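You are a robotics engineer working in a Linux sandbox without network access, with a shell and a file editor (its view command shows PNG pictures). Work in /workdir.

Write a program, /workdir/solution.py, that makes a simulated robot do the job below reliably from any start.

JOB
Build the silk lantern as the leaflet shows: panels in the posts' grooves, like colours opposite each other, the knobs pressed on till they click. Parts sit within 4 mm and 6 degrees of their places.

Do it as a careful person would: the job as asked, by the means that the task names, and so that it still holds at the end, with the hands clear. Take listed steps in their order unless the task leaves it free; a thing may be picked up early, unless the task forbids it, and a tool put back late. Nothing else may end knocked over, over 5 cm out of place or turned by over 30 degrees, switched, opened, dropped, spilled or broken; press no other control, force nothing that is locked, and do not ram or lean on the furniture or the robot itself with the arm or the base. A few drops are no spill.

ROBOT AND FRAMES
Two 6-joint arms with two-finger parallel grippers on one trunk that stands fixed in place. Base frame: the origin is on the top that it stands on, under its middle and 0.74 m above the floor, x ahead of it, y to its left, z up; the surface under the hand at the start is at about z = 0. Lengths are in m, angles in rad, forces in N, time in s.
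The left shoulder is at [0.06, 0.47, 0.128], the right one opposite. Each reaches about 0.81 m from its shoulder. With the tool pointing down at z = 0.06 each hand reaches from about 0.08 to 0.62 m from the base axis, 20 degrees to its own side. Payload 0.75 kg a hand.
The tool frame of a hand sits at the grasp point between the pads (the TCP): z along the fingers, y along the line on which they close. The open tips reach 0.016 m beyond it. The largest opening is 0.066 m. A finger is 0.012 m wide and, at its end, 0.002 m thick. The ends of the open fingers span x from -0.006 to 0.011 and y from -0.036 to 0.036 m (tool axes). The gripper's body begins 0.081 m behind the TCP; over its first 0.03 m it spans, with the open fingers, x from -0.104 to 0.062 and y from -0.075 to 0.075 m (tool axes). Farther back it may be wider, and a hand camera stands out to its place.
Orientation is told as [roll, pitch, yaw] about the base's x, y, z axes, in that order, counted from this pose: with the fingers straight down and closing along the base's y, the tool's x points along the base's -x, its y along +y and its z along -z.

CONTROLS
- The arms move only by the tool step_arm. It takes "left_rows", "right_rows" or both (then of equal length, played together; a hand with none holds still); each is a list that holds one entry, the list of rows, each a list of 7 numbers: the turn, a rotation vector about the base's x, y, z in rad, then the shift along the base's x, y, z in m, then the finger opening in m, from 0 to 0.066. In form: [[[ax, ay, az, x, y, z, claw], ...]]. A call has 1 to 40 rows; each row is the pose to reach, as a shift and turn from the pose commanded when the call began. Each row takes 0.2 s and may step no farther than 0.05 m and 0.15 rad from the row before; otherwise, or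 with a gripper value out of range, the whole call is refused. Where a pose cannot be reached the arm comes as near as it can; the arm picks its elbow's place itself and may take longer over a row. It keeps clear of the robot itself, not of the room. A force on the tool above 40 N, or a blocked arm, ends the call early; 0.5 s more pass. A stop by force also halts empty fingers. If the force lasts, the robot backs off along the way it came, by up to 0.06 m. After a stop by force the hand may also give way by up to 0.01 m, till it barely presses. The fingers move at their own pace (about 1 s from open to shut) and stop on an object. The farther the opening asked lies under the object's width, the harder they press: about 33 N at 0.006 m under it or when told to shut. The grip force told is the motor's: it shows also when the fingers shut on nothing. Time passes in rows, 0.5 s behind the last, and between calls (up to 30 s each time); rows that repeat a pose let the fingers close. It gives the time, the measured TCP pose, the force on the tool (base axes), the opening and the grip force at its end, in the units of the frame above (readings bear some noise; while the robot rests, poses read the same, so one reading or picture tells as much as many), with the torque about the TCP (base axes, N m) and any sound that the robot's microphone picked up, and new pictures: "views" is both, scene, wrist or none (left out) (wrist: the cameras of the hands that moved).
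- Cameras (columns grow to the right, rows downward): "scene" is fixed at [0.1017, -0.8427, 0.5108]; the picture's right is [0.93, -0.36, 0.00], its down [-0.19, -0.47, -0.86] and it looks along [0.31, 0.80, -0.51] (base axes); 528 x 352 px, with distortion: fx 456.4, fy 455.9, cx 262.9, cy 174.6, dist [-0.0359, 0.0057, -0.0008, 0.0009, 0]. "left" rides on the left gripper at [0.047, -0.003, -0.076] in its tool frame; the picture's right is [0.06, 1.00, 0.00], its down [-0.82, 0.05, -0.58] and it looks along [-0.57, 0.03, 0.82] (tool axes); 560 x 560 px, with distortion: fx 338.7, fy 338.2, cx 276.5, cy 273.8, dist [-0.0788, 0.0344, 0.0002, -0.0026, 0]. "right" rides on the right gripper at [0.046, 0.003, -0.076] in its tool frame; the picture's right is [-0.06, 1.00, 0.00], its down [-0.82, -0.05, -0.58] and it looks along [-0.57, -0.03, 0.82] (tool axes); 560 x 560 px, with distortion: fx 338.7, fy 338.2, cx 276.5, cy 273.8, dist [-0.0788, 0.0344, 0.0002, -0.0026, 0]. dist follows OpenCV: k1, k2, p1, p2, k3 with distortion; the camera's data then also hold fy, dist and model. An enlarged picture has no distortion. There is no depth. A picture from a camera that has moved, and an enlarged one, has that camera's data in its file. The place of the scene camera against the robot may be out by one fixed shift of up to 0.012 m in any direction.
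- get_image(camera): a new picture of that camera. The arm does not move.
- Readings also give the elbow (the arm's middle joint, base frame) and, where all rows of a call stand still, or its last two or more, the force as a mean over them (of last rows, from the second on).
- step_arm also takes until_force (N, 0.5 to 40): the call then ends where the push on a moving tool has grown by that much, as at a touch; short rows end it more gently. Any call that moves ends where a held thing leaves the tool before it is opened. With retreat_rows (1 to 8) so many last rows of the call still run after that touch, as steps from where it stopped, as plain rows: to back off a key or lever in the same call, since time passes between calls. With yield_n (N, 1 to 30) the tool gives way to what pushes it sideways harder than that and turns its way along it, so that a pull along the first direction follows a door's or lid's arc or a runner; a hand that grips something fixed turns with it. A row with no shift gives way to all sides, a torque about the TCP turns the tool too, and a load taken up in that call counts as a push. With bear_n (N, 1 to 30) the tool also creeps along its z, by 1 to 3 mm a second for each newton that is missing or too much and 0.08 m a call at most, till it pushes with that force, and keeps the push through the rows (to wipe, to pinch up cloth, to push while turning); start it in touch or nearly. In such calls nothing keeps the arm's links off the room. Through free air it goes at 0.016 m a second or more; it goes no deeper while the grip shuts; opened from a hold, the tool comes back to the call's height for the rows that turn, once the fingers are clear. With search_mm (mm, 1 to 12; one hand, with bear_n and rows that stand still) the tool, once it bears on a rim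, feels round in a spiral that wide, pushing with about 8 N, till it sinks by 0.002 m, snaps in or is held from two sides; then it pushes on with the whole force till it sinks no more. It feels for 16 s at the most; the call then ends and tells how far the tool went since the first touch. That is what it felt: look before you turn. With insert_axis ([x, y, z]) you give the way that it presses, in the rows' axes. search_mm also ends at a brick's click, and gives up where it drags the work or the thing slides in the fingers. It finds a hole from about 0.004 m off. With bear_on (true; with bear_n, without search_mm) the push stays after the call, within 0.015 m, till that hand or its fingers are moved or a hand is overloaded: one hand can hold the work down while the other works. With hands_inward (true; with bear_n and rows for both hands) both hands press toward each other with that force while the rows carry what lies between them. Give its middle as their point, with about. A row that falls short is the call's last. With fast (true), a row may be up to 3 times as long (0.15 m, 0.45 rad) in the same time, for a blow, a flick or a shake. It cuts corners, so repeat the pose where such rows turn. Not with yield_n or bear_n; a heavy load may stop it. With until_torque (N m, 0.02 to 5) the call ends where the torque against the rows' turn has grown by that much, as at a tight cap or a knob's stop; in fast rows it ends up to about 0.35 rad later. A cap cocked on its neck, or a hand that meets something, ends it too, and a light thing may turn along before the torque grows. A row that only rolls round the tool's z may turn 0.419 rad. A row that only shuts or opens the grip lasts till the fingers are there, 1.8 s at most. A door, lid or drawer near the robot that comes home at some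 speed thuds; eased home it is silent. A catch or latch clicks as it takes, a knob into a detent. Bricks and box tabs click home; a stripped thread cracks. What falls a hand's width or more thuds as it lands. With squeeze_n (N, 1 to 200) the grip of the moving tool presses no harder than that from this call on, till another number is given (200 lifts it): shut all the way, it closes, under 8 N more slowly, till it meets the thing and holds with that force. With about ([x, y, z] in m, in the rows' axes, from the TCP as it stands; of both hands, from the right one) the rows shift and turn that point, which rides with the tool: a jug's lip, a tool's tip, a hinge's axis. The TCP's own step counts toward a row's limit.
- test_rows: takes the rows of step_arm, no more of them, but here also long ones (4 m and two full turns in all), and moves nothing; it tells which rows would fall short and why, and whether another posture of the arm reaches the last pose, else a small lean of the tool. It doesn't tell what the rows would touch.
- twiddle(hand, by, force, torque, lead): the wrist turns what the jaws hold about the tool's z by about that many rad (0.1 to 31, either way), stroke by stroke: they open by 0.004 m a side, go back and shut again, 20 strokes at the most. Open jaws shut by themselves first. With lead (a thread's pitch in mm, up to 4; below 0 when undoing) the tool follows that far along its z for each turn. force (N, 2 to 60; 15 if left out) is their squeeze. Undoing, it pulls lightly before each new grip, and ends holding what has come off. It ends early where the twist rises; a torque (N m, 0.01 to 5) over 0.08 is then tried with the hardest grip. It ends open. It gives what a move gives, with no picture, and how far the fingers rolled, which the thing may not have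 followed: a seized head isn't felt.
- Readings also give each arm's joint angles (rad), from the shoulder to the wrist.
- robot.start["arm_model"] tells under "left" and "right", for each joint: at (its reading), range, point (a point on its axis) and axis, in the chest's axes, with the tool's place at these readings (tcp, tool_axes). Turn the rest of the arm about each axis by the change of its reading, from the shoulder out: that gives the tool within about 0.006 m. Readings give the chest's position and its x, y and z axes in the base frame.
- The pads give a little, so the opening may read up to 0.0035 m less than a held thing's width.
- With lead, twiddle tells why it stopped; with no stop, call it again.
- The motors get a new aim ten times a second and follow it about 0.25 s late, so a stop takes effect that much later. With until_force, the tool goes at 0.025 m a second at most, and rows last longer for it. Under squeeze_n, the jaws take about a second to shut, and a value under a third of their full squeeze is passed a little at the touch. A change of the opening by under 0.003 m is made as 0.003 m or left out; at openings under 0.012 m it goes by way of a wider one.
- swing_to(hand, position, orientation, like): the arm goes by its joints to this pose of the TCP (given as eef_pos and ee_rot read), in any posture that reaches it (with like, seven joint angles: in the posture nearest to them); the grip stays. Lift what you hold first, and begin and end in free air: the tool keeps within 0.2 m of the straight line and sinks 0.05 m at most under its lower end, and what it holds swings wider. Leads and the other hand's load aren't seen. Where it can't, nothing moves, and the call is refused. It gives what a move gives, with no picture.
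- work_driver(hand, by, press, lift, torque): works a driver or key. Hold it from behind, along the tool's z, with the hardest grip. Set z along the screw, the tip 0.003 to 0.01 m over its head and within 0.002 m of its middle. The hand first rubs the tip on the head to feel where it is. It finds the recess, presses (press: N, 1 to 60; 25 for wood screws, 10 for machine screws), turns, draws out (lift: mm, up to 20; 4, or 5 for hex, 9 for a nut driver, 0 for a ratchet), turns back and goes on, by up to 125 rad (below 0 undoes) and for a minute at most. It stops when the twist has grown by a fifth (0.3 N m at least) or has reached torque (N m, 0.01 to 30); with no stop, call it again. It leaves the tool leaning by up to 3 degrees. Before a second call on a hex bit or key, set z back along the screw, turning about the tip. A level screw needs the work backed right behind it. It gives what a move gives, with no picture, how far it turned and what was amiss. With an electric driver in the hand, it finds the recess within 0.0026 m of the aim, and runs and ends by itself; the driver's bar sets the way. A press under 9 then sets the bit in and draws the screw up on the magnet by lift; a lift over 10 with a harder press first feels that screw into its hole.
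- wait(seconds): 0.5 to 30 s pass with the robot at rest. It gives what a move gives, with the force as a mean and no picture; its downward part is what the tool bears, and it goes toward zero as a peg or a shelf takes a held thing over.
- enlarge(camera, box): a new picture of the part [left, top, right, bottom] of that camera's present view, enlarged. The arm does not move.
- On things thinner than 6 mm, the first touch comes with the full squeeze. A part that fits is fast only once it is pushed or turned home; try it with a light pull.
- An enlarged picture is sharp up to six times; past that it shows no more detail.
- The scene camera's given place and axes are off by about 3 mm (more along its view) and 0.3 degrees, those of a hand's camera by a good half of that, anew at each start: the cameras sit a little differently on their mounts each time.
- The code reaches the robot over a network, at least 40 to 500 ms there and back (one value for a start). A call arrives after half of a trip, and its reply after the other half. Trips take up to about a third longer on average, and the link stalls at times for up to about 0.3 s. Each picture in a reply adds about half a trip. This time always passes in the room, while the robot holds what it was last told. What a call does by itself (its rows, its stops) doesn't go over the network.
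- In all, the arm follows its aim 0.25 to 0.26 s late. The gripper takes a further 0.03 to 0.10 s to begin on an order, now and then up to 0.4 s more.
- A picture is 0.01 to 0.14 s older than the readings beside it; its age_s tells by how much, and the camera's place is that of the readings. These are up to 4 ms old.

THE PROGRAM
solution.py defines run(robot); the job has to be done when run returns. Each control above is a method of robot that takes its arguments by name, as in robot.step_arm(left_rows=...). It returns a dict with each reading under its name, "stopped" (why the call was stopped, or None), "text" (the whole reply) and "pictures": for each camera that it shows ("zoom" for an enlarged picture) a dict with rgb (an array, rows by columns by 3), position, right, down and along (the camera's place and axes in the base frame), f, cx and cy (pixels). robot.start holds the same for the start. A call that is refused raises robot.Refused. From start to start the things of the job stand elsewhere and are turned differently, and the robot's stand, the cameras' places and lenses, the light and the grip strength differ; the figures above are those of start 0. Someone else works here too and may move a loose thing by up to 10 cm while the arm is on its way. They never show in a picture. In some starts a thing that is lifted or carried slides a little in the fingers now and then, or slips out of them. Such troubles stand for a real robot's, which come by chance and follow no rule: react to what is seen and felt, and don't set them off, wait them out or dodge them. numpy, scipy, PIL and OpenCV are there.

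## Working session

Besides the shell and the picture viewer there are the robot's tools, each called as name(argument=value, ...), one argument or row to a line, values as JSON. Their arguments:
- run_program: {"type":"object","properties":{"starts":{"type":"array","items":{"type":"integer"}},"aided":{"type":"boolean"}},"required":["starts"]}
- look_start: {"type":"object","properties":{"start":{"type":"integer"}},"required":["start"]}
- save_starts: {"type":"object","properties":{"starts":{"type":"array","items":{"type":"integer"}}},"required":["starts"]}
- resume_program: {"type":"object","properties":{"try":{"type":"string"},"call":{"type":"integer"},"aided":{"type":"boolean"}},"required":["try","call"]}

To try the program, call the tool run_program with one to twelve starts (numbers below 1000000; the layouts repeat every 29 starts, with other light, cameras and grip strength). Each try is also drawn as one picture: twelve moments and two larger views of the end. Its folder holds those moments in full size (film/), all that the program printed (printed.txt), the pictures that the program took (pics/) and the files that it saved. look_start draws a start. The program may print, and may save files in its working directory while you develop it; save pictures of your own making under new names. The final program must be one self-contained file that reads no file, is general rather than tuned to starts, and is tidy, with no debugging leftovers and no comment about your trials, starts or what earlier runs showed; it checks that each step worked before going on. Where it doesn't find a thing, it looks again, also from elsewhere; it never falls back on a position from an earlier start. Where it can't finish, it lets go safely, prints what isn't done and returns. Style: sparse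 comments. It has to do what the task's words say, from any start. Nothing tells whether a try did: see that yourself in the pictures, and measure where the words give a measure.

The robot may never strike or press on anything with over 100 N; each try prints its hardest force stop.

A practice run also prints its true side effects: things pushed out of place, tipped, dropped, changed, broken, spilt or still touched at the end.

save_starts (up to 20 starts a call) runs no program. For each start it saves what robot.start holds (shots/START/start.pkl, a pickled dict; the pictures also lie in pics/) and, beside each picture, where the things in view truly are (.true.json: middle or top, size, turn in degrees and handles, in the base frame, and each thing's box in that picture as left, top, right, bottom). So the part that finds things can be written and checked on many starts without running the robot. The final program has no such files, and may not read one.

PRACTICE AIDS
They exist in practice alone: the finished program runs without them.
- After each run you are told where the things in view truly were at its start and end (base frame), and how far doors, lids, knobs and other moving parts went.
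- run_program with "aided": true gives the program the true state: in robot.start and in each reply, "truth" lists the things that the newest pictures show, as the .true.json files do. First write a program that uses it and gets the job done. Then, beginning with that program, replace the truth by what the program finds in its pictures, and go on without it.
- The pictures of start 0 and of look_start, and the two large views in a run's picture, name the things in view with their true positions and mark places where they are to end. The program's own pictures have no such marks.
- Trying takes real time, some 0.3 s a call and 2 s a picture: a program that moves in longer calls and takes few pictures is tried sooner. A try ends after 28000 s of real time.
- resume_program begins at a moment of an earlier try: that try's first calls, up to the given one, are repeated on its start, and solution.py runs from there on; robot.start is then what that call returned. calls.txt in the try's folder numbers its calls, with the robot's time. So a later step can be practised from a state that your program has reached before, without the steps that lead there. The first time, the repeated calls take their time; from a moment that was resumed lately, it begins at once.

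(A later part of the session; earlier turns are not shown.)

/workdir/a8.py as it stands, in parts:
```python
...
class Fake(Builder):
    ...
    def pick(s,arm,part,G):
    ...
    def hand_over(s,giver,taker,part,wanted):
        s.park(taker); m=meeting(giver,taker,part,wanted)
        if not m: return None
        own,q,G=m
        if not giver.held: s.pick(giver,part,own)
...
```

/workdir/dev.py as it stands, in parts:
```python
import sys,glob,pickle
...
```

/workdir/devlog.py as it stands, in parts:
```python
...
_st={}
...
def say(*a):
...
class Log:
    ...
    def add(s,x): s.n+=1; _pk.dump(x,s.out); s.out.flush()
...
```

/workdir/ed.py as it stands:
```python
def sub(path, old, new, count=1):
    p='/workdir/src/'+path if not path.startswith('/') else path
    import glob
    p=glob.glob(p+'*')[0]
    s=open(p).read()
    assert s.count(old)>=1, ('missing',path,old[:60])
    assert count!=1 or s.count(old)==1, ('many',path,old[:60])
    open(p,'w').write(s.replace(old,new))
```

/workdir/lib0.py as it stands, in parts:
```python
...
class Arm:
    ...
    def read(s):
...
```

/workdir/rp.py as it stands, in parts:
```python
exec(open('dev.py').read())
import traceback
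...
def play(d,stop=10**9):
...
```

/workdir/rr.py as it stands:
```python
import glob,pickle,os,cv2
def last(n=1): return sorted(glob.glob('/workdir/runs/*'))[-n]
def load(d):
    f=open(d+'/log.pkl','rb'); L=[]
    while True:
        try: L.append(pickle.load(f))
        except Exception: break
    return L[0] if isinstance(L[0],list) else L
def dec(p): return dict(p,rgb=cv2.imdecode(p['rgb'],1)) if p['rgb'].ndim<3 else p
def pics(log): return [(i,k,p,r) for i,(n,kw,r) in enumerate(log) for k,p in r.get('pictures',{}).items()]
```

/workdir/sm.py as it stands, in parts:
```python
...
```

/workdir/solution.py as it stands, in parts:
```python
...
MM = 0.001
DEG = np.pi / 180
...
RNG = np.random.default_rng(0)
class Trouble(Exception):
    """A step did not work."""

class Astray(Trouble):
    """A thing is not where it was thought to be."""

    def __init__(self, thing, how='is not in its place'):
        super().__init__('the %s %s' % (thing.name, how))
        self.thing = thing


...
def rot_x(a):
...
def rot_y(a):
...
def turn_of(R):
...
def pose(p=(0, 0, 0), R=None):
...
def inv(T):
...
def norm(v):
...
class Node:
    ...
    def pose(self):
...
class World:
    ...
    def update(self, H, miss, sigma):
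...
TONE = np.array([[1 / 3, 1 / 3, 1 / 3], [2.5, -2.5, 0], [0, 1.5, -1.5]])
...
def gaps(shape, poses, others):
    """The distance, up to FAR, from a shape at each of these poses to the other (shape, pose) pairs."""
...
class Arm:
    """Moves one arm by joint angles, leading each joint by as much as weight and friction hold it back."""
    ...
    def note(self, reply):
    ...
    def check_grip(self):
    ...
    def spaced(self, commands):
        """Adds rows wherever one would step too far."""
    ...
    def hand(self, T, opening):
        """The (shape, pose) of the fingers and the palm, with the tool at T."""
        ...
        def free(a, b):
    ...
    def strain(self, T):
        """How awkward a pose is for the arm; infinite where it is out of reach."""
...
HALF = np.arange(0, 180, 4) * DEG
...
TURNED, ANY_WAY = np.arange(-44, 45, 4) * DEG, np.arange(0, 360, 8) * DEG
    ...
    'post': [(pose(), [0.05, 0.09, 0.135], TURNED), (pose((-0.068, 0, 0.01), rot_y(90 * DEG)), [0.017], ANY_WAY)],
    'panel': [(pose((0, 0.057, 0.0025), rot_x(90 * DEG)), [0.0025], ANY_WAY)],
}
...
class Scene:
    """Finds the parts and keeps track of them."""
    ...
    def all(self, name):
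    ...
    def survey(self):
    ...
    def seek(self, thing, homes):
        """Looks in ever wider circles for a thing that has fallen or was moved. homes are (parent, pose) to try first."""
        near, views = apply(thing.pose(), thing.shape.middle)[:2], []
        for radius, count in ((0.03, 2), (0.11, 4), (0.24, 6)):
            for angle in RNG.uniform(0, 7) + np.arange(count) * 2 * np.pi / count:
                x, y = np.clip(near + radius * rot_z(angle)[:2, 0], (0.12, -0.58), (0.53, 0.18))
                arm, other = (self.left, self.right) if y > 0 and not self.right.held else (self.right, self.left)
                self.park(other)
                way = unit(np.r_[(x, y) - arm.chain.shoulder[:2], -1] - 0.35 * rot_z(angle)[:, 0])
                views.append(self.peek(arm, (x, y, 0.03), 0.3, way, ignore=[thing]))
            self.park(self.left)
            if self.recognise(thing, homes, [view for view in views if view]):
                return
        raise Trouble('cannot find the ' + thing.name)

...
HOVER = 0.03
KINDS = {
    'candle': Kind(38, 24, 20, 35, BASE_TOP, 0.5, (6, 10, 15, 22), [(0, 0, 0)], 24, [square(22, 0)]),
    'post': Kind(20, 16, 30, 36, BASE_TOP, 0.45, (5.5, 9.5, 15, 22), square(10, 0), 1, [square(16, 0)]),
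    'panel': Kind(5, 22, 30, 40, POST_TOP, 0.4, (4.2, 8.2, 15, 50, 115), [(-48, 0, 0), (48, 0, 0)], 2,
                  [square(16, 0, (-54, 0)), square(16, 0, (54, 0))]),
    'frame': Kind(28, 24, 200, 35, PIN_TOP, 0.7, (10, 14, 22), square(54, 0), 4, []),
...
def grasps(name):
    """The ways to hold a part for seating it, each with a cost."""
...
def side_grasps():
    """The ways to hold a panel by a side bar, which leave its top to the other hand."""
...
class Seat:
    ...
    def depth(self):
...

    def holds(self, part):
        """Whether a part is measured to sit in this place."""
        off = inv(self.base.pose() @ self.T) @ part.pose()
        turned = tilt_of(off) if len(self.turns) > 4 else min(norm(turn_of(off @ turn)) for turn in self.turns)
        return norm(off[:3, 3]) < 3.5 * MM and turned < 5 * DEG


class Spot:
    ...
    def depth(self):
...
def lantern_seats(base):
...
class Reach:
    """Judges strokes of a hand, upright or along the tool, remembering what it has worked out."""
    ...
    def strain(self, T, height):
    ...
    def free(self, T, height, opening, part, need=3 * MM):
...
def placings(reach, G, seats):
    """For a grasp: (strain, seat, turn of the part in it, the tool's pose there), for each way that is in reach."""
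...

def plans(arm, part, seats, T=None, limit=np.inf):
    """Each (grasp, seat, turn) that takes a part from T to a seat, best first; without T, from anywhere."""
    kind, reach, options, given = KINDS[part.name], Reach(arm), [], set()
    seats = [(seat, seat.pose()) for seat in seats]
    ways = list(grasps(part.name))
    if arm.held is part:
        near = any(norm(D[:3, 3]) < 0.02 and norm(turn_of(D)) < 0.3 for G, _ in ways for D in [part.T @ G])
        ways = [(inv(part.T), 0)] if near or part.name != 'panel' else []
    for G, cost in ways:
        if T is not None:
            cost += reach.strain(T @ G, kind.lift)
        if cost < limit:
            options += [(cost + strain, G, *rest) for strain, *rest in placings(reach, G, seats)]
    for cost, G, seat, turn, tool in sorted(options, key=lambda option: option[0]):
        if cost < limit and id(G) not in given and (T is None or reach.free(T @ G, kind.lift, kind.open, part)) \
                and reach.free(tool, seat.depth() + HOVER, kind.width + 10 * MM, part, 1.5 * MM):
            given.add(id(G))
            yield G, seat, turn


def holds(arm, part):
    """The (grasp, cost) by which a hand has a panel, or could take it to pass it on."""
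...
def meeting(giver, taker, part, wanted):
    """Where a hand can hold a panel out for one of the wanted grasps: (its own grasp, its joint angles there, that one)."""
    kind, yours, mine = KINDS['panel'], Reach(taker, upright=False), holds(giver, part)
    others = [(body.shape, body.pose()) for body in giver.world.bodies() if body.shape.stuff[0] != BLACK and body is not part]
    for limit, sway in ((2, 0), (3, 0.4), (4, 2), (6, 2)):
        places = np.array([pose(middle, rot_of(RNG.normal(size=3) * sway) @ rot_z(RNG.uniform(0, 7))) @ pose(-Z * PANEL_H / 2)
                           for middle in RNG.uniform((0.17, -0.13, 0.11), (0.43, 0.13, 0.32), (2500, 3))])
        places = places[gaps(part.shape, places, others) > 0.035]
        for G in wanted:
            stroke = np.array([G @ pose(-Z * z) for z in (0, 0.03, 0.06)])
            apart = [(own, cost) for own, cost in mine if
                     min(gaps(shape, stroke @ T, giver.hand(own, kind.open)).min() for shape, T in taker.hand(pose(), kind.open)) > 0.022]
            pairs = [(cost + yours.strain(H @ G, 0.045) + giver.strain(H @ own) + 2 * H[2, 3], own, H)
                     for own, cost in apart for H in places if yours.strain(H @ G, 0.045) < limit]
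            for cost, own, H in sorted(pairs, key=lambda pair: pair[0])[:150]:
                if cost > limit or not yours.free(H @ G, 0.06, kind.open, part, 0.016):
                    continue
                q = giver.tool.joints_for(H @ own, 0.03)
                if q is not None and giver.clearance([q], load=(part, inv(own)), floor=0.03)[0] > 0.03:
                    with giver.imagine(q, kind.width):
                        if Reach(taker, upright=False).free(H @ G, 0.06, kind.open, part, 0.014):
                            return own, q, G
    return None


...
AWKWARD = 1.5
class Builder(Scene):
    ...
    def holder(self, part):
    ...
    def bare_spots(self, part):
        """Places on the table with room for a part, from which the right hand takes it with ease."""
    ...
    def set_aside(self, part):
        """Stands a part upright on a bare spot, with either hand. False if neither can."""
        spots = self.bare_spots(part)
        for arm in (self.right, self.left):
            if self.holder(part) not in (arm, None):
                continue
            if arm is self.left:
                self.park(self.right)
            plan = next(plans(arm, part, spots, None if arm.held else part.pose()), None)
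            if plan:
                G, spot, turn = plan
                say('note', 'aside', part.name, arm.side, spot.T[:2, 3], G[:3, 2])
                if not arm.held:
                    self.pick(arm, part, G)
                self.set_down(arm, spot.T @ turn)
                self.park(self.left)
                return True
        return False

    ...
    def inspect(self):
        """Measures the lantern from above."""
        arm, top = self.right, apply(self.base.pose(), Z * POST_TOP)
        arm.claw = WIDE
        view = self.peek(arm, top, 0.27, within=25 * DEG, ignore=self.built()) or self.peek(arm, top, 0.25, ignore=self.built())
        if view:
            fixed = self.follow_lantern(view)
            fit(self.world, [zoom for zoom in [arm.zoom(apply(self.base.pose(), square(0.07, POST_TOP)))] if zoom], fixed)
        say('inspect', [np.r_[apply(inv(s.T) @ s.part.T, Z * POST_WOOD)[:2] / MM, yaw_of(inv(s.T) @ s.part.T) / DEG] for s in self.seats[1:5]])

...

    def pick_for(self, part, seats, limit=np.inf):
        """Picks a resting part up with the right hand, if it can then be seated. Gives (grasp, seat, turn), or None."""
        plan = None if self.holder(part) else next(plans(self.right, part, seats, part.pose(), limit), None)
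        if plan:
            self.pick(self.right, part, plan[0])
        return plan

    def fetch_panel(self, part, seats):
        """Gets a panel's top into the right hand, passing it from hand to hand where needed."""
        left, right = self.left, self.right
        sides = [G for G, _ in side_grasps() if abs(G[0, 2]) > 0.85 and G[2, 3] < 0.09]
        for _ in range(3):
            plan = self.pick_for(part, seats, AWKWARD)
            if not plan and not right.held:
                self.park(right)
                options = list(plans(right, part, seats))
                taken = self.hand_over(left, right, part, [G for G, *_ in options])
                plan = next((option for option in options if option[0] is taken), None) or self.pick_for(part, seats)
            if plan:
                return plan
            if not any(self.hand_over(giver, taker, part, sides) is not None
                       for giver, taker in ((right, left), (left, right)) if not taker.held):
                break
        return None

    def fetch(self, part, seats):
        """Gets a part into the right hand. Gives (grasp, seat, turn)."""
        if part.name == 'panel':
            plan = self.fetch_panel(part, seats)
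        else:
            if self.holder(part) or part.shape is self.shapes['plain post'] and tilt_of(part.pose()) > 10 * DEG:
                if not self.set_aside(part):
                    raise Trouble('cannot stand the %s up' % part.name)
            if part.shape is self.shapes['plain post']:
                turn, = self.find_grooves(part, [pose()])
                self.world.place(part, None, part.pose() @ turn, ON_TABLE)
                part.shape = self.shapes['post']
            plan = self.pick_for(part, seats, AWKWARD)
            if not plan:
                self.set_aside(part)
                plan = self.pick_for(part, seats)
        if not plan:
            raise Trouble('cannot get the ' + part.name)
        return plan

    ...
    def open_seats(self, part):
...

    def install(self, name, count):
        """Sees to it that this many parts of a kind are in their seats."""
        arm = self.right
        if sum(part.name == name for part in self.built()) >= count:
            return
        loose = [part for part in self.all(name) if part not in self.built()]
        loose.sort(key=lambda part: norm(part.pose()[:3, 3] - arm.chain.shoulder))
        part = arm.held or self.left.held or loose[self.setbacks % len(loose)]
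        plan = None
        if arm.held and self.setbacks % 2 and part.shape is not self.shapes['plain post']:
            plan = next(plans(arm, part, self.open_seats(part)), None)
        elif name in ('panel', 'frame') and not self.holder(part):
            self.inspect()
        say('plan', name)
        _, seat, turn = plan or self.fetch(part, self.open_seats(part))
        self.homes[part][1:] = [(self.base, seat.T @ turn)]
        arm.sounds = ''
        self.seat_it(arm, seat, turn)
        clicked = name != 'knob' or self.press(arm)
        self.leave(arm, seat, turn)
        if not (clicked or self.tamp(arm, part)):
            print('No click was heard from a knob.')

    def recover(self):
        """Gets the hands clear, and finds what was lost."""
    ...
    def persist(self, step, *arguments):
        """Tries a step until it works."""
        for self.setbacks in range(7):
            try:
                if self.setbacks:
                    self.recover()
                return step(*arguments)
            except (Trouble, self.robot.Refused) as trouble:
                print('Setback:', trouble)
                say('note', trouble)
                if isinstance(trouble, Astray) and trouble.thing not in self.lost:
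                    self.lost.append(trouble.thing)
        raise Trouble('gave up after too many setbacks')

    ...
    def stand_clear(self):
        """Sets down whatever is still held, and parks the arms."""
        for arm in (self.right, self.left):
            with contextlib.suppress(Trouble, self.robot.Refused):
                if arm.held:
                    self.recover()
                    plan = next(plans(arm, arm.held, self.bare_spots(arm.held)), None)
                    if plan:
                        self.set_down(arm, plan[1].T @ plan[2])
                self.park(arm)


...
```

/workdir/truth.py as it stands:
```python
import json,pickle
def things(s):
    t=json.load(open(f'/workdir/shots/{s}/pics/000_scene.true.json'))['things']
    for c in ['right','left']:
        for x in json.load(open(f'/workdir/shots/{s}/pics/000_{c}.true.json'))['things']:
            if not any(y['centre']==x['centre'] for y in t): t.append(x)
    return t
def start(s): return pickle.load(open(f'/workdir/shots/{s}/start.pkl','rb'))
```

```bash
cd /workdir && cat > /tmp/e.py <<'EOF'
exec(open('ed.py').read())
def between(path,a,b,new):
    import glob
    p=glob.glob('/workdir/src/'+path+'*')[0]; s=open(p).read(); i=s.index(a); j=s.index(b,i); open(p,'w').write(s[:i]+new+s[j:])
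between('p5','def plans(','def holds(','''def plans(arm, part, seats, T=None, limit=np.inf, ways=None):
    """Each (grasp, seat, turn) that takes a part from T to a seat, best first; without T, from anywhere."""
    kind, reach, options, given = KINDS[part.name], Reach(arm), [], set()
    seats = [(seat, seat.pose()) for seat in seats]
    for G, cost in ways or grasps(part.name):
        if T is not None:
            cost += reach.strain(T @ G, kind.lift)
        if cost < limit:
            options += [(cost + strain, G, *rest) for strain, *rest in placings(reach, G, seats)]
    for cost, G, seat, turn, tool in sorted(options, key=lambda option: option[0]):
        if cost < limit and id(G) not in given and (T is None or reach.free(T @ G, kind.lift, kind.open, part)) \\
                and reach.free(tool, seat.depth() + HOVER, kind.width + 10 * MM, part, 1.5 * MM):
            given.add(id(G))
            yield G, seat, turn


def best_plan(arm, part, seats, limit=np.inf):
    """The best plan for a part that rests or is in this hand, or None."""
    if arm.held is part:
        return next(plans(arm, part, seats, None, limit, [(inv(part.T), 0)]), None)
    return next(plans(arm, part, seats, part.pose(), limit), None)


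def apart(arm, own, G):
    """Whether a hand can come in for the grasp G on a panel that another has by its own."""
    stroke, opening = np.array([G @ pose(-Z * z) for z in (0, 0.03, 0.06)]), KINDS['panel'].open
    return all(gaps(shape, stroke @ T, arm.hand(own, opening)).min() > 0.022 for shape, T in arm.hand(pose(), opening))


''')
between('p5','            stroke = np.array([G @ pose(-Z * z) for z in (0, 0.03, 0.06)])\n            apart','            for cost, own, H in sorted','''            pairs = [(cost + yours.strain(H @ G, 0.045) + giver.strain(H @ own) + 2 * H[2, 3], own, H)
                     for own, cost in mine if apart(giver, own, G) for H in places if yours.strain(H @ G, 0.045) < limit]
''')
between('p6','    def pick_for(','    def fetch(self','''    def pick_for(self, part, seats, limit=np.inf):
        """Picks a resting part up with the right hand, if it can then be seated. Gives (grasp, seat, turn), or None."""
        plan = None if self.holder(part) else best_plan(self.right, part, seats, limit)
        if plan:
            self.pick(self.right, part, plan[0])
        return plan

    def fetch_panel(self, part, seats):
        """Gets a panel's top into the right hand, passing it from hand to hand where needed."""
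        left, right = self.left, self.right
        plan = self.pick_for(part, seats, AWKWARD)
        if plan:
            return plan
        options = list(plans(right, part, seats))
        tops, sides = [G for G, *_ in options], [G for G, _ in side_grasps() if abs(G[0, 2]) > 0.8]
        for _ in range(4):
            if not right.held:
                taken = self.hand_over(left, right, part, tops)
                plan = next((option for option in options if option[0] is taken), None) or self.pick_for(part, seats)
                if plan:
                    break
            useful = [side for top in tops for side in sides if apart(left, side, top)]
            if (left.held or self.hand_over(right, left, part, useful[:8]) is None) \\
                    and (right.held or self.hand_over(left, right, part, sides) is None):
                break
        return plan

''')
sub('p6',"            plan = next(plans(arm, part, spots, None if arm.held else part.pose()), None)\n","            plan = best_plan(arm, part, spots)\n")
sub('p6',"next(plans(arm, arm.held, self.bare_spots(arm.held)), None)","best_plan(arm, arm.held, self.bare_spots(arm.held))")
sub('p6','''        if arm.held and self.setbacks % 2 and part.shape is not self.shapes['plain post']:
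            plan = next(plans(arm, part, self.open_seats(part)), None)
''','''        if arm.held and self.setbacks % 2 and self.well_held(part):
            plan = best_plan(arm, part, self.open_seats(part))
''')
sub('p6','''    def install(self''','''    def well_held(self, part):
        """Whether a part could be seated as it sits in the hand."""
        if part.name != 'panel':
            return part.shape is not self.shapes['plain post']
        return any(norm(off[:3, 3]) < 0.02 and norm(turn_of(off)) < 0.3 for G, _ in grasps('panel') for off in [part.T @ G])

    def install(self''')
sub('p6',"for s in self.seats[1:5]])","for s in self.seats[1:5] if s.name == 'post' and s.part])")
sub('p4',"""    'panel': [(pose((0, 0.057, 0.0025), rot_x(90 * DEG)), [0.0025], ANY_WAY)],""","""    'panel': [(pose((0, 0.057, 0.0025), rot_x(90 * DEG)), [0.0025], ANY_WAY), (pose(), [0.06, 0.09, 0.11], HALF),
              (pose((-0.057, 0, 0.048), rot_y(90 * DEG)), [0.045, 0.07, 0.092], HALF)],""")
EOF
python /tmp/e.py
cat > scen.py <<'EOF'


# ---- dev scenario: lets go of parts in mid carry
_R=np.random.default_rng(); _drop={}
_send=Arm.send
def send(self,commands,**o):
    p=self.held
    if p is not None and _drop.get(p.name,0)>0 and not any(a.held is p for a in (_st['b'].left,_st['b'].right) if a is not self):
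        _drop[p.name]-=1
        if _drop[p.name]==0:
            commands=self.spaced(commands); k=_R.integers(1,len(commands)+1)
            _send(self,commands[:k],**o); say('note','DROP',p.name,self.side,p.pose()[:3,3]*1000)
            for c in (min(.066,self.opening+.008),0.): self.note(self.robot.step_arm(**{self.side+'_rows':[[[0,0,0,0,0,0,c]]*3]}))
            self.check_grip(); return _send(self,commands[k:],**o) if k<len(commands) else True
    return _send(self,commands,**o)
Arm.send=send
def build(self):
    _st['b']=self; self.survey(); self.seats=lantern_seats(self.base)
    if SCEN=='A':
        pan=min((s for s in self.seats if s.name=='panel'),key=lambda s:(self.base.pose()@s.T)[0,3]); self.seats=[self.seats[0],*pan.posts,pan]
        _drop.update(candle=2,post=2,panel=2); seq=(('candle',1),('post',2),('panel',1))
    if SCEN=='P':
        pan=min((s for s in self.seats if s.name=='panel'),key=lambda s:(self.base.pose()@s.T)[0,3]); self.seats=[*pan.posts,pan]
        _drop.update(panel=2); seq=(('post',2),('panel',1))
    if SCEN=='B':
        self.persist(self.make_room); _drop.update(frame=2,knob=2); seq=(('post',4),('frame',1),('knob',1))
    for name,total in seq:
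        for count in range(1,total+1):
            try: self.persist(self.install,name,count)
            except Trouble as e:
                say('note','FAILED',name,e); self.lost=[]
                if name!='candle': raise
Builder.build=build
EOF
cat > mk.sh <<'EOF'
cd /workdir && cat src/p*.py devlog.py > solution.py
if [ -n "$1" ]; then echo "SCEN='$1'" >> solution.py; cat scen.py >> solution.py; fi
python -c "import solution"
EOF
cat > /tmp/e.py <<'EOF'
exec(open('ed.py').read())
sub('p1','''class Astray(''','''class Defeat(Trouble):
    """Trying again would not help."""


class Astray(''')
sub('p4',"raise Trouble('cannot find the ' + thing.name)","raise Defeat('cannot find the ' + thing.name)")
sub('p4',"for radius, count in ((0.03, 2), (0.11, 4), (0.24, 6)):","for radius, count in ((0.03, 2), (0.11, 4), (0.22, 6), (0.35, 8)):")
sub('p6','''        for self.setbacks in range(7):
            try:
                if self.setbacks:
                    self.recover()
                return step(*arguments)
''','''        for count in range(8):
            self.setbacks = count
            try:
                if count:
                    self.recover()
                return step(*arguments)
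            except Defeat:
                raise
''')
EOF
python /tmp/e.py; ./mk.sh A; export OMP_NUM_THREADS=1; timeout 500 python a8.py flat 0 6 & timeout 500 python a8.py rack 6 28; wait
```

```text
6 rack R 0s | R 0s | R>l0>r0 9s | L>r0 2s
28 rack L>r0 1s | L>r0 1s | L>r0 1s | L>r0>l0>r0 8s
0 flat (0.28 0.12)Lp>r0 3s | (0.30 -0.46)Rp>l0>r0 8s | (0.31 -0.41)Rp>l0>r0 7s | (0.24 -0.21)Rp>l0>r0 6s
6 flat (0.43 -0.26)Rp>l0>r0 7s | (0.22 -0.43)Rp>l0>r0 7s | (0.21 -0.39)Rp>l49>r0 13s | (0.22 -0.39)Rp>l0>r0 15s
```

run_program(
  starts=[31,40,43],
)

```text
start 31: the program ran to its end; ended at 577 s after 254 calls; force stops 0; side effects: lantern panel3 is still touched; lantern panel3 does not stay where it was left; picture: runs/028_start31/film.png
truly, at the start (base frame, m): lantern base middle [0.306, -0.209, 0.015], turned -83.0 degrees; battery candle middle [0.109, -0.249, 0.033], turned -88.0 degrees; grooved post middle [0.439, -0.293, 0.088], turned -92.0 degrees; grooved post middle [0.437, -0.353, 0.088], turned -2.0 degrees; grooved post middle [0.497, -0.356, 0.088], turned -92.0 degrees; grooved post middle [0.499, -0.296, 0.088], turned 178.0 degrees; pink silk panel middle [0.439, 0.058, 0.065], turned -2.0 degrees; teal silk panel middle [0.437, 0.017, 0.065], turned -2.0 degrees; pink silk panel middle [0.434, -0.079, 0.065], turned -2.0 degrees; teal silk panel middle [0.436, -0.029, 0.065], turned -2.0 degrees; lantern frame middle [0.173, 0.078, 0.006], turned -85.0 degrees; brass knob middle [0.207, -0.366, 0.013], turned 147.0 degrees; brass knob middle [0.461, -0.181, 0.013], turned -110.0 degrees; brass knob middle [0.298, -0.361, 0.013], turned 35.0 degrees; brass knob middle [0.167, -0.192, 0.013], turned -144.0 degrees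; stepped block middle [0.365, 0.55, 0.027], turned -90.0 degrees
truly, at the end (base frame, m): lantern base middle [0.296, -0.217, 0.015], turned -83.0 degrees; battery candle middle [0.167, -0.342, 0.019], turned -165.0 degrees; grooved post middle [0.249, -0.278, 0.088], turned 7.0 degrees; grooved post middle [0.317, -0.339, 0.01], turned -108.0 degrees; grooved post middle [0.236, -0.171, 0.088], turned -83.0 degrees; grooved post middle [0.499, -0.295, 0.088], turned 177.0 degrees; pink silk panel middle [0.518, -0.078, 0.065], turned -59.0 degrees; teal silk panel middle [0.475, -0.103, 0.065], turned -59.0 degrees; pink silk panel middle [0.347, -0.172, 0.032], turned -57.0 degrees; teal silk panel middle [0.232, -0.475, 0.073], turned -6.0 degrees; lantern frame middle [0.173, 0.078, 0.006], turned -85.0 degrees; brass knob middle [0.207, -0.366, 0.013], turned 147.0 degrees; brass knob middle [0.465, -0.19, 0.013], turned -92.0 degrees; brass knob middle [0.298, -0.361, 0.013], turned 35.0 degrees; brass knob middle [0.167, -0.192, 0.013], turned -144.0 degrees; leaf collar middle [0.26, 0.435, 0.011], turned -60.0 degrees
Setback: the candle slipped out of the hand
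Setback: cannot get the candle
Setback: cannot get the candle
Setback: cannot get the candle
Setback: cannot get the candle
Setback: cannot get the candle
Setback: cannot get the candle
Setback: cannot get the candle
Setback: the post slipped out of the hand
Setback: cannot stand the post up
Setback: the panel slipped out of the hand
Setback: the panel was missed
Setback: cannot get the panel
Setback: cannot get the panel
Setback: cannot get the panel
Setback: cannot get the panel
Setback: cannot get the panel
Setback: cannot get the panel
Stopped: gave up after too many setbacks. Not in place: candle, panel.

start 40: the program ran to its end; ended at 374 s after 150 calls; force stops 0; side effects: none; picture: runs/028_start40/film.png
truly, at the start (base frame, m): lantern base middle [0.237, -0.251, 0.015], turned -80.0 degrees; battery candle middle [0.426, -0.233, 0.033], turned 103.0 degrees; grooved post middle [0.464, -0.351, 0.088], turned -93.0 degrees; grooved post middle [0.461, -0.411, 0.088], turned -3.0 degrees; grooved post middle [0.521, -0.414, 0.088], turned -93.0 degrees; grooved post middle [0.524, -0.354, 0.088], turned 177.0 degrees; pink silk panel middle [0.464, 0.03, 0.065], turned 5.0 degrees; teal silk panel middle [0.467, -0.011, 0.065], turned 5.0 degrees; pink silk panel middle [0.475, -0.108, 0.065], turned 5.0 degrees; teal silk panel middle [0.471, -0.057, 0.065], turned 5.0 degrees; lantern frame middle [0.263, -0.05, 0.006], turned -83.0 degrees; brass knob middle [0.519, -0.492, 0.013], turned -134.0 degrees; brass knob middle [0.482, -0.284, 0.013], turned 28.0 degrees; brass knob middle [0.37, -0.097, 0.013], turned -91.0 degrees; brass knob middle [0.253, -0.462, 0.013], turned -112.0 degrees; poppy stem middle [0.5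, 0.357, 0.075], turned -90.0 degrees
truly, at the end (base frame, m): lantern base middle [0.237, -0.251, 0.015], turned -80.0 degrees; battery candle middle [0.386, -0.128, 0.019], turned 49.0 degrees; grooved post middle [0.464, -0.351, 0.088], turned -93.0 degrees; grooved post middle [0.304, -0.316, 0.11], turned 4.0 degrees; grooved post middle [0.521, -0.414, 0.088], turned -93.0 degrees; grooved post middle [0.524, -0.354, 0.088], turned 177.0 degrees; pink silk panel middle [0.464, 0.03, 0.065], turned 5.0 degrees; teal silk panel middle [0.467, -0.011, 0.065], turned 5.0 degrees; pink silk panel middle [0.475, -0.108, 0.065], turned 5.0 degrees; teal silk panel middle [0.471, -0.057, 0.065], turned 5.0 degrees; lantern frame middle [0.263, -0.05, 0.006], turned -83.0 degrees; brass knob middle [0.519, -0.492, 0.013], turned -134.0 degrees; brass knob middle [0.482, -0.284, 0.013], turned 28.0 degrees; brass knob middle [0.37, -0.097, 0.013], turned -91.0 degrees; brass knob middle [0.253, -0.462, 0.013], turned -112.0 degrees; leaf collar middle [0.26, 0.435, 0.011], turned -60.0 degrees
Setback: the candle slipped out of the hand
Setback: the candle is not in its place
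Setback: cannot get the candle
Setback: cannot get the candle
Setback: cannot get the candle
Setback: cannot get the candle
Setback: cannot get the candle
Setback: cannot get the candle
Setback: the post slipped out of the hand
Stopped: cannot find the post. Not in place: candle, post, post, panel.

start 43: the program ran to its end; ended at 482 s after 222 calls; force stops 0; side effects: none; picture: runs/028_start43/film.png
truly, at the start (base frame, m): lantern base middle [0.315, -0.22, 0.015], turned -80.0 degrees; battery candle middle [0.22, -0.362, 0.033], turned -32.0 degrees; grooved post middle [0.457, -0.375, 0.088], turned -102.0 degrees; grooved post middle [0.445, -0.434, 0.088], turned -12.0 degrees; grooved post middle [0.503, -0.446, 0.088], turned -102.0 degrees; grooved post middle [0.516, -0.388, 0.088], turned 168.0 degrees; pink silk panel middle [0.471, 0.113, 0.065], turned -2.0 degrees; teal silk panel middle [0.47, 0.071, 0.065], turned -2.0 degrees; pink silk panel middle [0.467, -0.025, 0.065], turned -2.0 degrees; teal silk panel middle [0.469, 0.025, 0.065], turned -2.0 degrees; lantern frame middle [0.169, 0.012, 0.006], turned 81.0 degrees; brass knob middle [0.455, -0.256, 0.013], turned -125.0 degrees; brass knob middle [0.376, -0.476, 0.013], turned -71.0 degrees; brass knob middle [0.195, -0.442, 0.013], turned -24.0 degrees; brass knob middle [0.254, -0.467, 0.013], turned 81.0 degrees; poppy stem middle [0.5, 0.357, 0.075], turned -90.0 degrees
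truly, at the end (base frame, m): lantern base middle [0.315, -0.22, 0.015], turned -80.0 degrees; battery candle middle [0.256, -0.385, 0.019], turned 33.0 degrees; grooved post middle [0.253, -0.177, 0.088], turned -80.0 degrees; grooved post middle [0.272, -0.282, 0.088], turned 10.0 degrees; grooved post middle [0.503, -0.446, 0.088], turned -102.0 degrees; grooved post middle [0.516, -0.388, 0.088], turned 168.0 degrees; pink silk panel middle [0.471, 0.113, 0.065], turned -2.0 degrees; teal silk panel middle [0.47, 0.071, 0.065], turned -2.0 degrees; pink silk panel middle [0.208, -0.007, 0.014], turned -90.0 degrees; teal silk panel middle [0.469, 0.025, 0.065], turned -2.0 degrees; lantern frame middle [0.169, 0.012, 0.006], turned 81.0 degrees; brass knob middle [0.455, -0.256, 0.013], turned -125.0 degrees; brass knob middle [0.376, -0.476, 0.013], turned -71.0 degrees; brass knob middle [0.195, -0.442, 0.013], turned -24.0 degrees; brass knob middle [0.254, -0.467, 0.013], turned 81.0 degrees; leaf collar middle [0.26, 0.435, 0.011], turned -60.0 degrees
Setback: the candle slipped out of the hand
Setback: cannot get the candle
Setback: cannot get the candle
Setback: cannot get the candle
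Setback: cannot get the candle
Setback: cannot get the candle
Setback: cannot get the candle
Setback: cannot get the candle
Setback: the post slipped out of the hand
Setback: the panel slipped out of the hand
Stopped: cannot find the panel. Not in place: candle, panel.
```

```bash
cd /workdir; python sm.py 028; for s in 31 40 43; do echo == $s; grep -E "note|guess|grip|pass" runs/028_start$s/say.txt | grep -v "cannot get" | cut -d' ' -f1,3- | sed 's/\.\([0-9]\)[0-9]/.\1/g; s/[][]//g; s/  */ /g' | cut -c1-110 | head -50; done; grep -h cpu runs/028*/say.txt
```

```text
028_start31 ca <46 DROP candle right [157.17 -295.12 100.27]> <47 thud> <48 the candle slipped out of the hand> <55 found candle 1.50 [229.67 -583.16 19.00] 90.00> ca <56 cannot get the candle> ca <58 cannot get the candle> ca <60 cannot get the candle> ca <62 cannot get the candle> ca <64 cannot get the candle> ca <66 cannot get the candle> ca <68 cannot get the candle> <68 FAILED candle gave up after too many setbacks> po <77 DROP post right [419.04 -338.09 45.58]> <79 the post slipped out of the hand> <86 found post 1.78 [398.08 -366.13 10.00] 90.00> po.. po <132 cannot stand the post up> po. pa <176 DROP panel right [437.94 -82.62 50.35]> <178 the panel slipped out of the hand> <185 found panel 1.25 [439.00 -82.32 50.37] 2.18> <195 found panel 1.58 [251.04 -213.20 29.90] 0.40> paH <217 the panel was missed> paH <232 cannot get the panel> pa <235 cannot get the panel> pa <238 cannot get the panel> pa <240 cannot get the panel> pa <242 cannot get the panel> pa <244 cannot get the panel> <244 FAILED panel gave up after too many setbacks> 254/t577
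028_start40 ca <45 DROP candle right [382.33 -227.17 47.65]> <47 the candle slipped out of the hand> <54 found candle 1.25 [380.95 -227.91 48.25] 0.24> <62 found candle 1.25 [380.95 -227.91 48.25] 0.24> <74 found candle 1.72 [219.16 -567.81 19.00] 90.00> ca <74 aside candle right [0.29 -0.52] [0.65 -0.17 -0.74]> <76 the candle is not in its place> <83 found candle 1.54 [750.91 73.52 0.00] 0.00> ca <84 cannot get the candle> ca <86 cannot get the candle> ca <88 cannot get the candle> ca <90 cannot get the candle> ca <92 cannot get the candle> ca <94 cannot get the candle> <94 FAILED candle gave up after too many setbacks> po <104 DROP post right [306.96 -314.40 75.99]> <106 the post slipped out of the hand> <113 found post 1.25 [305.60 -314.25 78.51] 0.48> <121 found post 1.25 [305.60 -314.25 78.51] 0.48> <133 found post 1.25 [305.60 -314.25 78.51] 0.48> <149 found post 1.25 [305.60 -314.25 78.51] 0.48> <149 FAILED post cannot find the post> 150/t374
028_start43 ca <44 DROP candle right [233.77 -351.63 42.96]> <46 the candle slipped out of the hand> <53 found candle 1.34 [138.56 -650.30 19.00] 90.00> ca <54 cannot get the candle> ca <56 cannot get the candle> ca <58 cannot get the candle> ca <60 cannot get the candle> ca <62 cannot get the candle> ca <64 cannot get the candle> ca <66 cannot get the candle> <66 FAILED candle gave up after too many setbacks> po <75 DROP post right [396.24 -456.47 117.90]> <76 thud> <77 the post slipped out of the hand> <84 found post 1.74 [394.77 -457.43 0.00] 0.00> po.. po. pa <173 DROP panel right [259.57 -258.58 266.02]> <174 thud> <175 the panel slipped out of the hand> <182 found panel 1.25 [259.27 -258.41 266.16] 0.35> <189 found panel 1.25 [259.27 -258.41 266.16] 0.35> <201 found panel 1.25 [259.27 -258.41 266.16] 0.35> <222 found panel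 1.25 [259.27 -258.41 266.16] 0.35> <222 FAILED panel cannot find the panel> 222/t482
== 31
44 grip candle 36.3 0.4 0.5 -0.3 0.7
46 note DROP candle right 157.1 -295.1 100.2
48 note the candle slipped out of the hand
55 guess candle 0.3 207.5 -580.0 0.0
55 guess candle 0.3 552.5 -272.5 0.0
55 guess candle 0.5 212.5 -602.5 1.5
55 guess candle 0.5 562.5 -272.5 1.5
55 note found candle 1.5 229.6 -583.1 19.0 90.0
68 note FAILED candle gave up after too many setbacks
75 grip post 19.2 0.4 0.0 0.2 0.5
77 note DROP post right 419.0 -338.0 45.5
79 note the post slipped out of the hand
86 guess post 0.5 272.5 -325.0 0.0
86 guess post 0.4 307.5 -337.5 0.0
86 guess post 0.7 330.0 -345.0 1.5
86 guess post 0.6 355.0 -352.5 1.5
86 note found post 1.7 398.0 -366.1 10.0 90.0
94 grip post 19.2 0.8 -0.5 -0.1 0.5
132 note cannot stand the post up
141 grip post 19.2 0.8 -1.0 -0.3 1.2
174 grip panel 3.6 0.5 0.3 -0.1 2.0
176 note DROP panel right 437.9 -82.6 50.3
178 note the panel slipped out of the hand
185 guess panel 0.0 455.0 -40.0 1.5
185 guess panel 0.0 420.0 -32.5 1.5
185 guess panel 0.1 382.5 -97.5 0.0
185 guess panel 0.0 515.0 250.0 0.0
185 guess panel 0.1 375.0 -100.0 1.5
185 guess panel 0.1 395.0 -82.5 1.5
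185 note found panel 1.2 439.0 -82.3 50.3 2.1
195 guess panel 0.1 417.5 110.0 1.5
195 guess panel 0.0 437.5 125.0 1.5
195 guess panel 0.2 430.0 22.5 0.0
195 guess panel 0.2 565.0 -252.5 0.0
195 guess panel 0.2 422.5 47.5 1.5
195 guess panel 0.2 447.5 42.5 1.5
195 note found panel 1.5 251.0 -213.2 29.9 0.4
199 pass left 0.3 -0.0 0.1 0.7 0.0 -0.7 -0.0 0.0 0.0 0.0
207 grip panel 3.6 0.2 0.5 -0.3 1.1
216 grip panel 8.4 0.4 -0.7 -0.7 1.6
217 note the panel was missed
221 pass left 0.3 -0.0 0.1 0.7 -0.0 -0.6 -0.0 -0.0 0.0 0.0
229 grip panel 3.6 0.3 0.0 -0.1 0.5
244 note FAILED panel gave up after too many setbacks
== 40
43 grip candle 36.5 0.2 0.4 -1.4 2.3
45 note DROP candle right 382.3 -227.1 47.6
47 note the candle slipped out of the hand
54 guess candle 0.4 567.5 -385.0 0.0
54 guess candle 0.3 565.0 -315.0 0.0
54 guess candle 0.4 572.5 -220.0 1.5
54 guess candle 0.4 577.5 -295.0 1.5
54 note found candle 1.2 380.9 -227.9 48.2 0.2
62 guess candle 0.3 567.5 -385.0 0.0
62 guess candle 0.3 392.5 -140.0 0.0
62 guess candle 0.6 392.5 -135.0 1.5
62 guess candle 0.5 577.5 -292.5 1.5
62 note found candle 1.2 380.9 -227.9 48.2 0.2
74 guess candle 0.3 392.5 -140.0 0.0
74 guess candle 0.3 220.0 -580.0 0.0
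74 guess candle 0.7 392.5 -132.5 1.5
74 guess candle 0.5 222.5 -577.5 1.5
74 note found candle 1.7 219.1 -567.8 19.0 90.0
74 note aside candle right 0.2 -0.5 0.6 -0.1 -0.7
76 note the candle is not in its place
83 guess candle 0.3 17.5 -642.5 0.0
83 guess candle 0.2 742.5 72.5 0.0
83 guess candle 0.4 22.5 -645.0 1.5
83 guess candle 0.4 385.0 -132.5 1.5
83 note found candle 1.5 750.9 73.5 0.0 0.0
94 note FAILED candle gave up after too many setbacks
102 grip post 19.2 0.1 0.1 -0.3 -0.4
104 note DROP post right 306.9 -314.4 75.9
106 note the post slipped out of the hand
113 guess post 0.3 547.5 -102.5 0.0
113 guess post 0.2 482.5 -155.0 0.0
113 guess post 0.4 732.5 20.0 1.5
113 guess post 0.3 707.5 17.5 1.5
113 note found post 1.2 305.6 -314.2 78.5 0.4
121 guess post 0.5 307.5 -317.5 0.0
121 guess post 0.3 565.0 -330.0 0.0
121 guess post 0.4 732.5 20.0 1.5
121 guess post 0.3 707.5 17.5 1.5
121 note found post 1.2 305.6 -314.2 78.5 0.4
133 guess post 0.4 305.0 -317.5 0.0
133 guess post 0.3 567.5 -332.5 0.0
133 guess post 0.3 295.0 -222.5 1.5
133 guess post 0.3 292.5 -197.5 1.5
133 note found post 1.2 305.6 -314.2 78.5 0.4
149 guess post 0.4 305.0 -317.5 0.0
149 guess post 0.2 347.5 -285.0 0.0
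149 guess post 0.3 702.5 -437.5 1.5
149 guess post 0.3 667.5 -417.5 1.5
149 note found post 1.2 305.6 -314.2 78.5 0.4
149 note FAILED post cannot find the post
== 43
42 grip candle 36.9 0.4 0.4 -0.1 0.5
44 note DROP candle right 233.7 -351.6 42.9
46 note the candle slipped out of the hand
53 guess candle 0.3 742.5 45.0 0.0
53 guess candle 0.3 242.5 -405.0 0.0
53 guess candle 0.5 215.0 -570.0 1.5
53 guess candle 0.5 122.5 -645.0 1.5
53 note found candle 1.3 138.5 -650.3 19.0 90.0
66 note FAILED candle gave up after too many setbacks
73 grip post 19.4 0.5 0.2 1.3 0.5
75 note DROP post right 396.2 -456.4 117.9
77 note the post slipped out of the hand
84 guess post 0.4 392.5 -460.0 0.0
84 guess post 0.3 412.5 -490.0 0.0
84 guess post 0.5 405.0 -412.5 1.5
84 guess post 0.5 425.0 -502.5 1.5
84 note found post 1.7 394.7 -457.4 0.0 0.0
91 grip post 19.4 0.5 0.5 0.4 1.9
137 grip post 19.0 0.8 -0.1 0.1 0.2
171 grip panel 3.4 0.5 -0.6 0.2 0.1
173 note DROP panel right 259.5 -258.5 266.0
175 note the panel slipped out of the hand
182 guess panel 0.0 612.5 -5.0 1.5
182 guess panel 0.0 640.0 -5.0 1.5
182 guess panel 0.2 560.0 -285.0 0.0
182 guess panel 0.2 532.5 -277.5 0.0
182 guess panel 0.2 560.0 -190.0 1.5
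182 guess panel 0.2 560.0 -282.5 1.5
182 note found panel 1.2 259.2 -258.4 266.1 0.3
189 guess panel 0.0 612.5 -5.0 1.5
189 guess panel 0.0 640.0 -5.0 1.5
189 guess panel 0.2 560.0 -285.0 0.0
189 guess panel 0.2 532.5 -277.5 0.0
189 guess panel 0.2 560.0 -190.0 1.5
189 guess panel 0.2 560.0 -282.5 1.5
189 note found panel 1.2 259.2 -258.4 266.1 0.3
201 guess panel 0.0 612.5 -5.0 1.5
201 guess panel 0.0 640.0 -5.0 1.5
201 guess panel 0.2 560.0 -285.0 0.0
201 guess panel 0.2 525.0 -275.0 0.0
201 guess panel 0.2 560.0 -190.0 1.5
201 guess panel 0.2 560.0 -282.5 1.5
201 note found panel 1.2 259.2 -258.4 266.1 0.3
222 guess panel 0.0 720.0 -460.0 1.5
222 guess panel 0.0 740.0 -442.5 1.5
222 guess panel 0.1 560.0 -285.0 0.0
222 guess panel 0.1 7.5 250.0 0.0
222 guess panel 0.1 560.0 -282.5 1.5
222 guess panel 0.1 560.0 -310.0 1.5
222 note found panel 1.2 259.2 -258.4 266.1 0.3
254 t577 cpu 106.88 510
150 t374 cpu 65.92 384
222 t482 cpu 104.33 388
```

View /workdir/runs/028_start31/film.png

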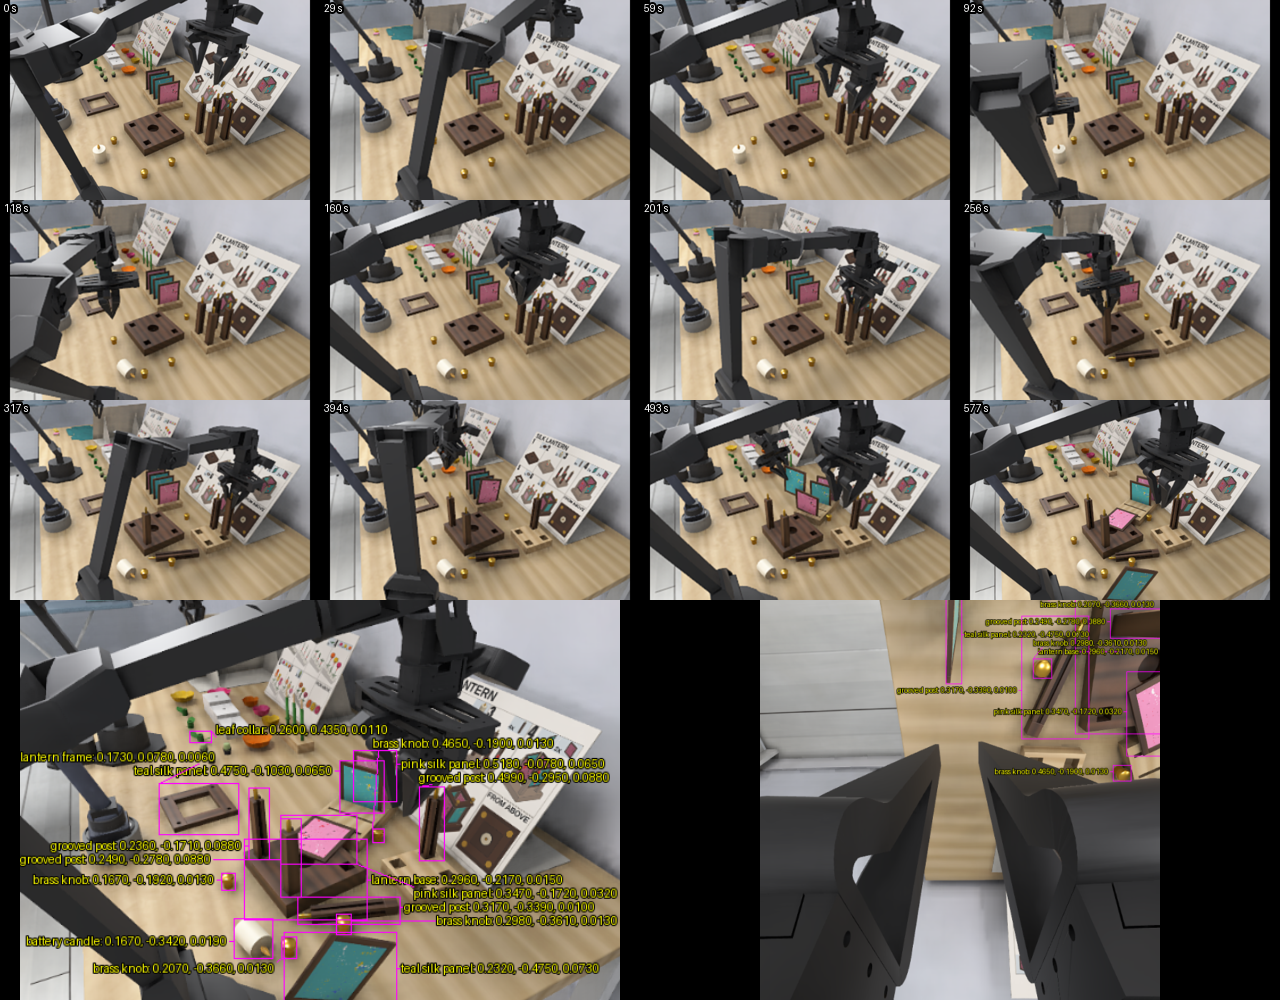

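```bash
cd /workdir && mkdir -p cases && cat > cap.py <<'EOF'
# cap.py run : pickles the state at each recognise call
exec(open('rp.py').read().replace("exec(open('dev.py').read())","exec(open('dev.py').read()); _src=open(sys.argv[1]+'/solution.py').read(); exec(_src.split('import pickle as _pk')[0]); _st={}; exec(_src[_src.index('SCEN='):] if 'SCEN=' in _src else '')"))
d=sys.argv[1]; _r=Scene.recognise
def recognise(s,thing,homes,views,*a):
    r=s.robot; i=r.i
    for o in (s,s.left,s.right): o.robot=None
    keep=s.views; s.views=keep
    for v in views+s.views: v.maps={}
    st=RNG.bit_generator.state
    for v in views+s.views: v._t=v.tones; v.zero=(np.log(v.rgb[:1,:1]+np.float32(10))@TONE.T-v.tones[:1,:1]); v.tones=None
    T=[v.__dict__.pop('_t') for v in views+s.views]
    pickle.dump((s,thing,homes,views),open('cases/%s_%03d_%s.pkl'%(d[5:].replace('start',''),i,thing.name),'wb'))
    for v,t in zip(views+s.views,T): v.tones=t
    for o in (s,s.left,s.right): o.robot=r
    return _r(s,thing,homes,views,*a)
Scene.recognise=recognise
play(d)
EOF
export OMP_NUM_THREADS=1; (python cap.py runs/028_start31 2>&1 | tail -2) & (python cap.py runs/028_start40 2>&1 | tail -2;  python cap.py runs/028_start43 2>&1 | tail -2); wait; ls -la cases | awk '{print $5,$9}' | tr '\n' ' '; cat mont.py
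```

```text
Setback: the post slipped out of the hand
Trouble cannot find the post 149
Setback: cannot get the panel
Trouble gave up after too many setbacks 244
Setback: the panel slipped out of the hand
Trouble cannot find the panel 222
  4096 . 4096 .. 33362034 028_31_055_candle.pkl 33362961 028_31_086_post.pkl 33365390 028_31_185_panel.pkl 42776574 028_31_195_panel.pkl 33362033 028_40_054_candle.pkl 42773603 028_40_062_candle.pkl 56890574 028_40_074_candle.pkl 33362898 028_40_083_candle.pkl 33363563 028_40_113_post.pkl 42774730 028_40_121_post.pkl 56891467 028_40_133_post.pkl 73360909 028_40_149_post.pkl 33362020 028_43_053_candle.pkl 33362951 028_43_084_post.pkl 33365125 028_43_182_panel.pkl 40423496 028_43_189_panel.pkl 52187450 028_43_201_panel.pkl 71009755 028_43_222_panel.pkl import sys
from PIL import Image, ImageDraw
def mont(files,out,cols=3,size=None,label=True):
    ims=[Image.open(f).convert('RGB') if isinstance(f,str) else Image.fromarray(f) for f in files]
    if size: ims=[i.resize((size,int(size*i.height/i.width)),Image.LANCZOS) for i in ims]
    w=max(i.width for i in ims); h=max(i.height for i in ims)
    M=Image.new('RGB',(w*cols,h*((len(ims)+cols-1)//cols)))
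    for k,i in enumerate(ims):
        if label and isinstance(files[k],str): ImageDraw.Draw(i).text((3,3),files[k].split('/')[-1],fill=(255,0,0))
        M.paste(i,(k%cols*w,k//cols*h))
    M.save(out)
if __name__=='__main__':
    mont(sys.argv[4:],sys.argv[1],int(sys.argv[2]),int(sys.argv[3]) or None)
```

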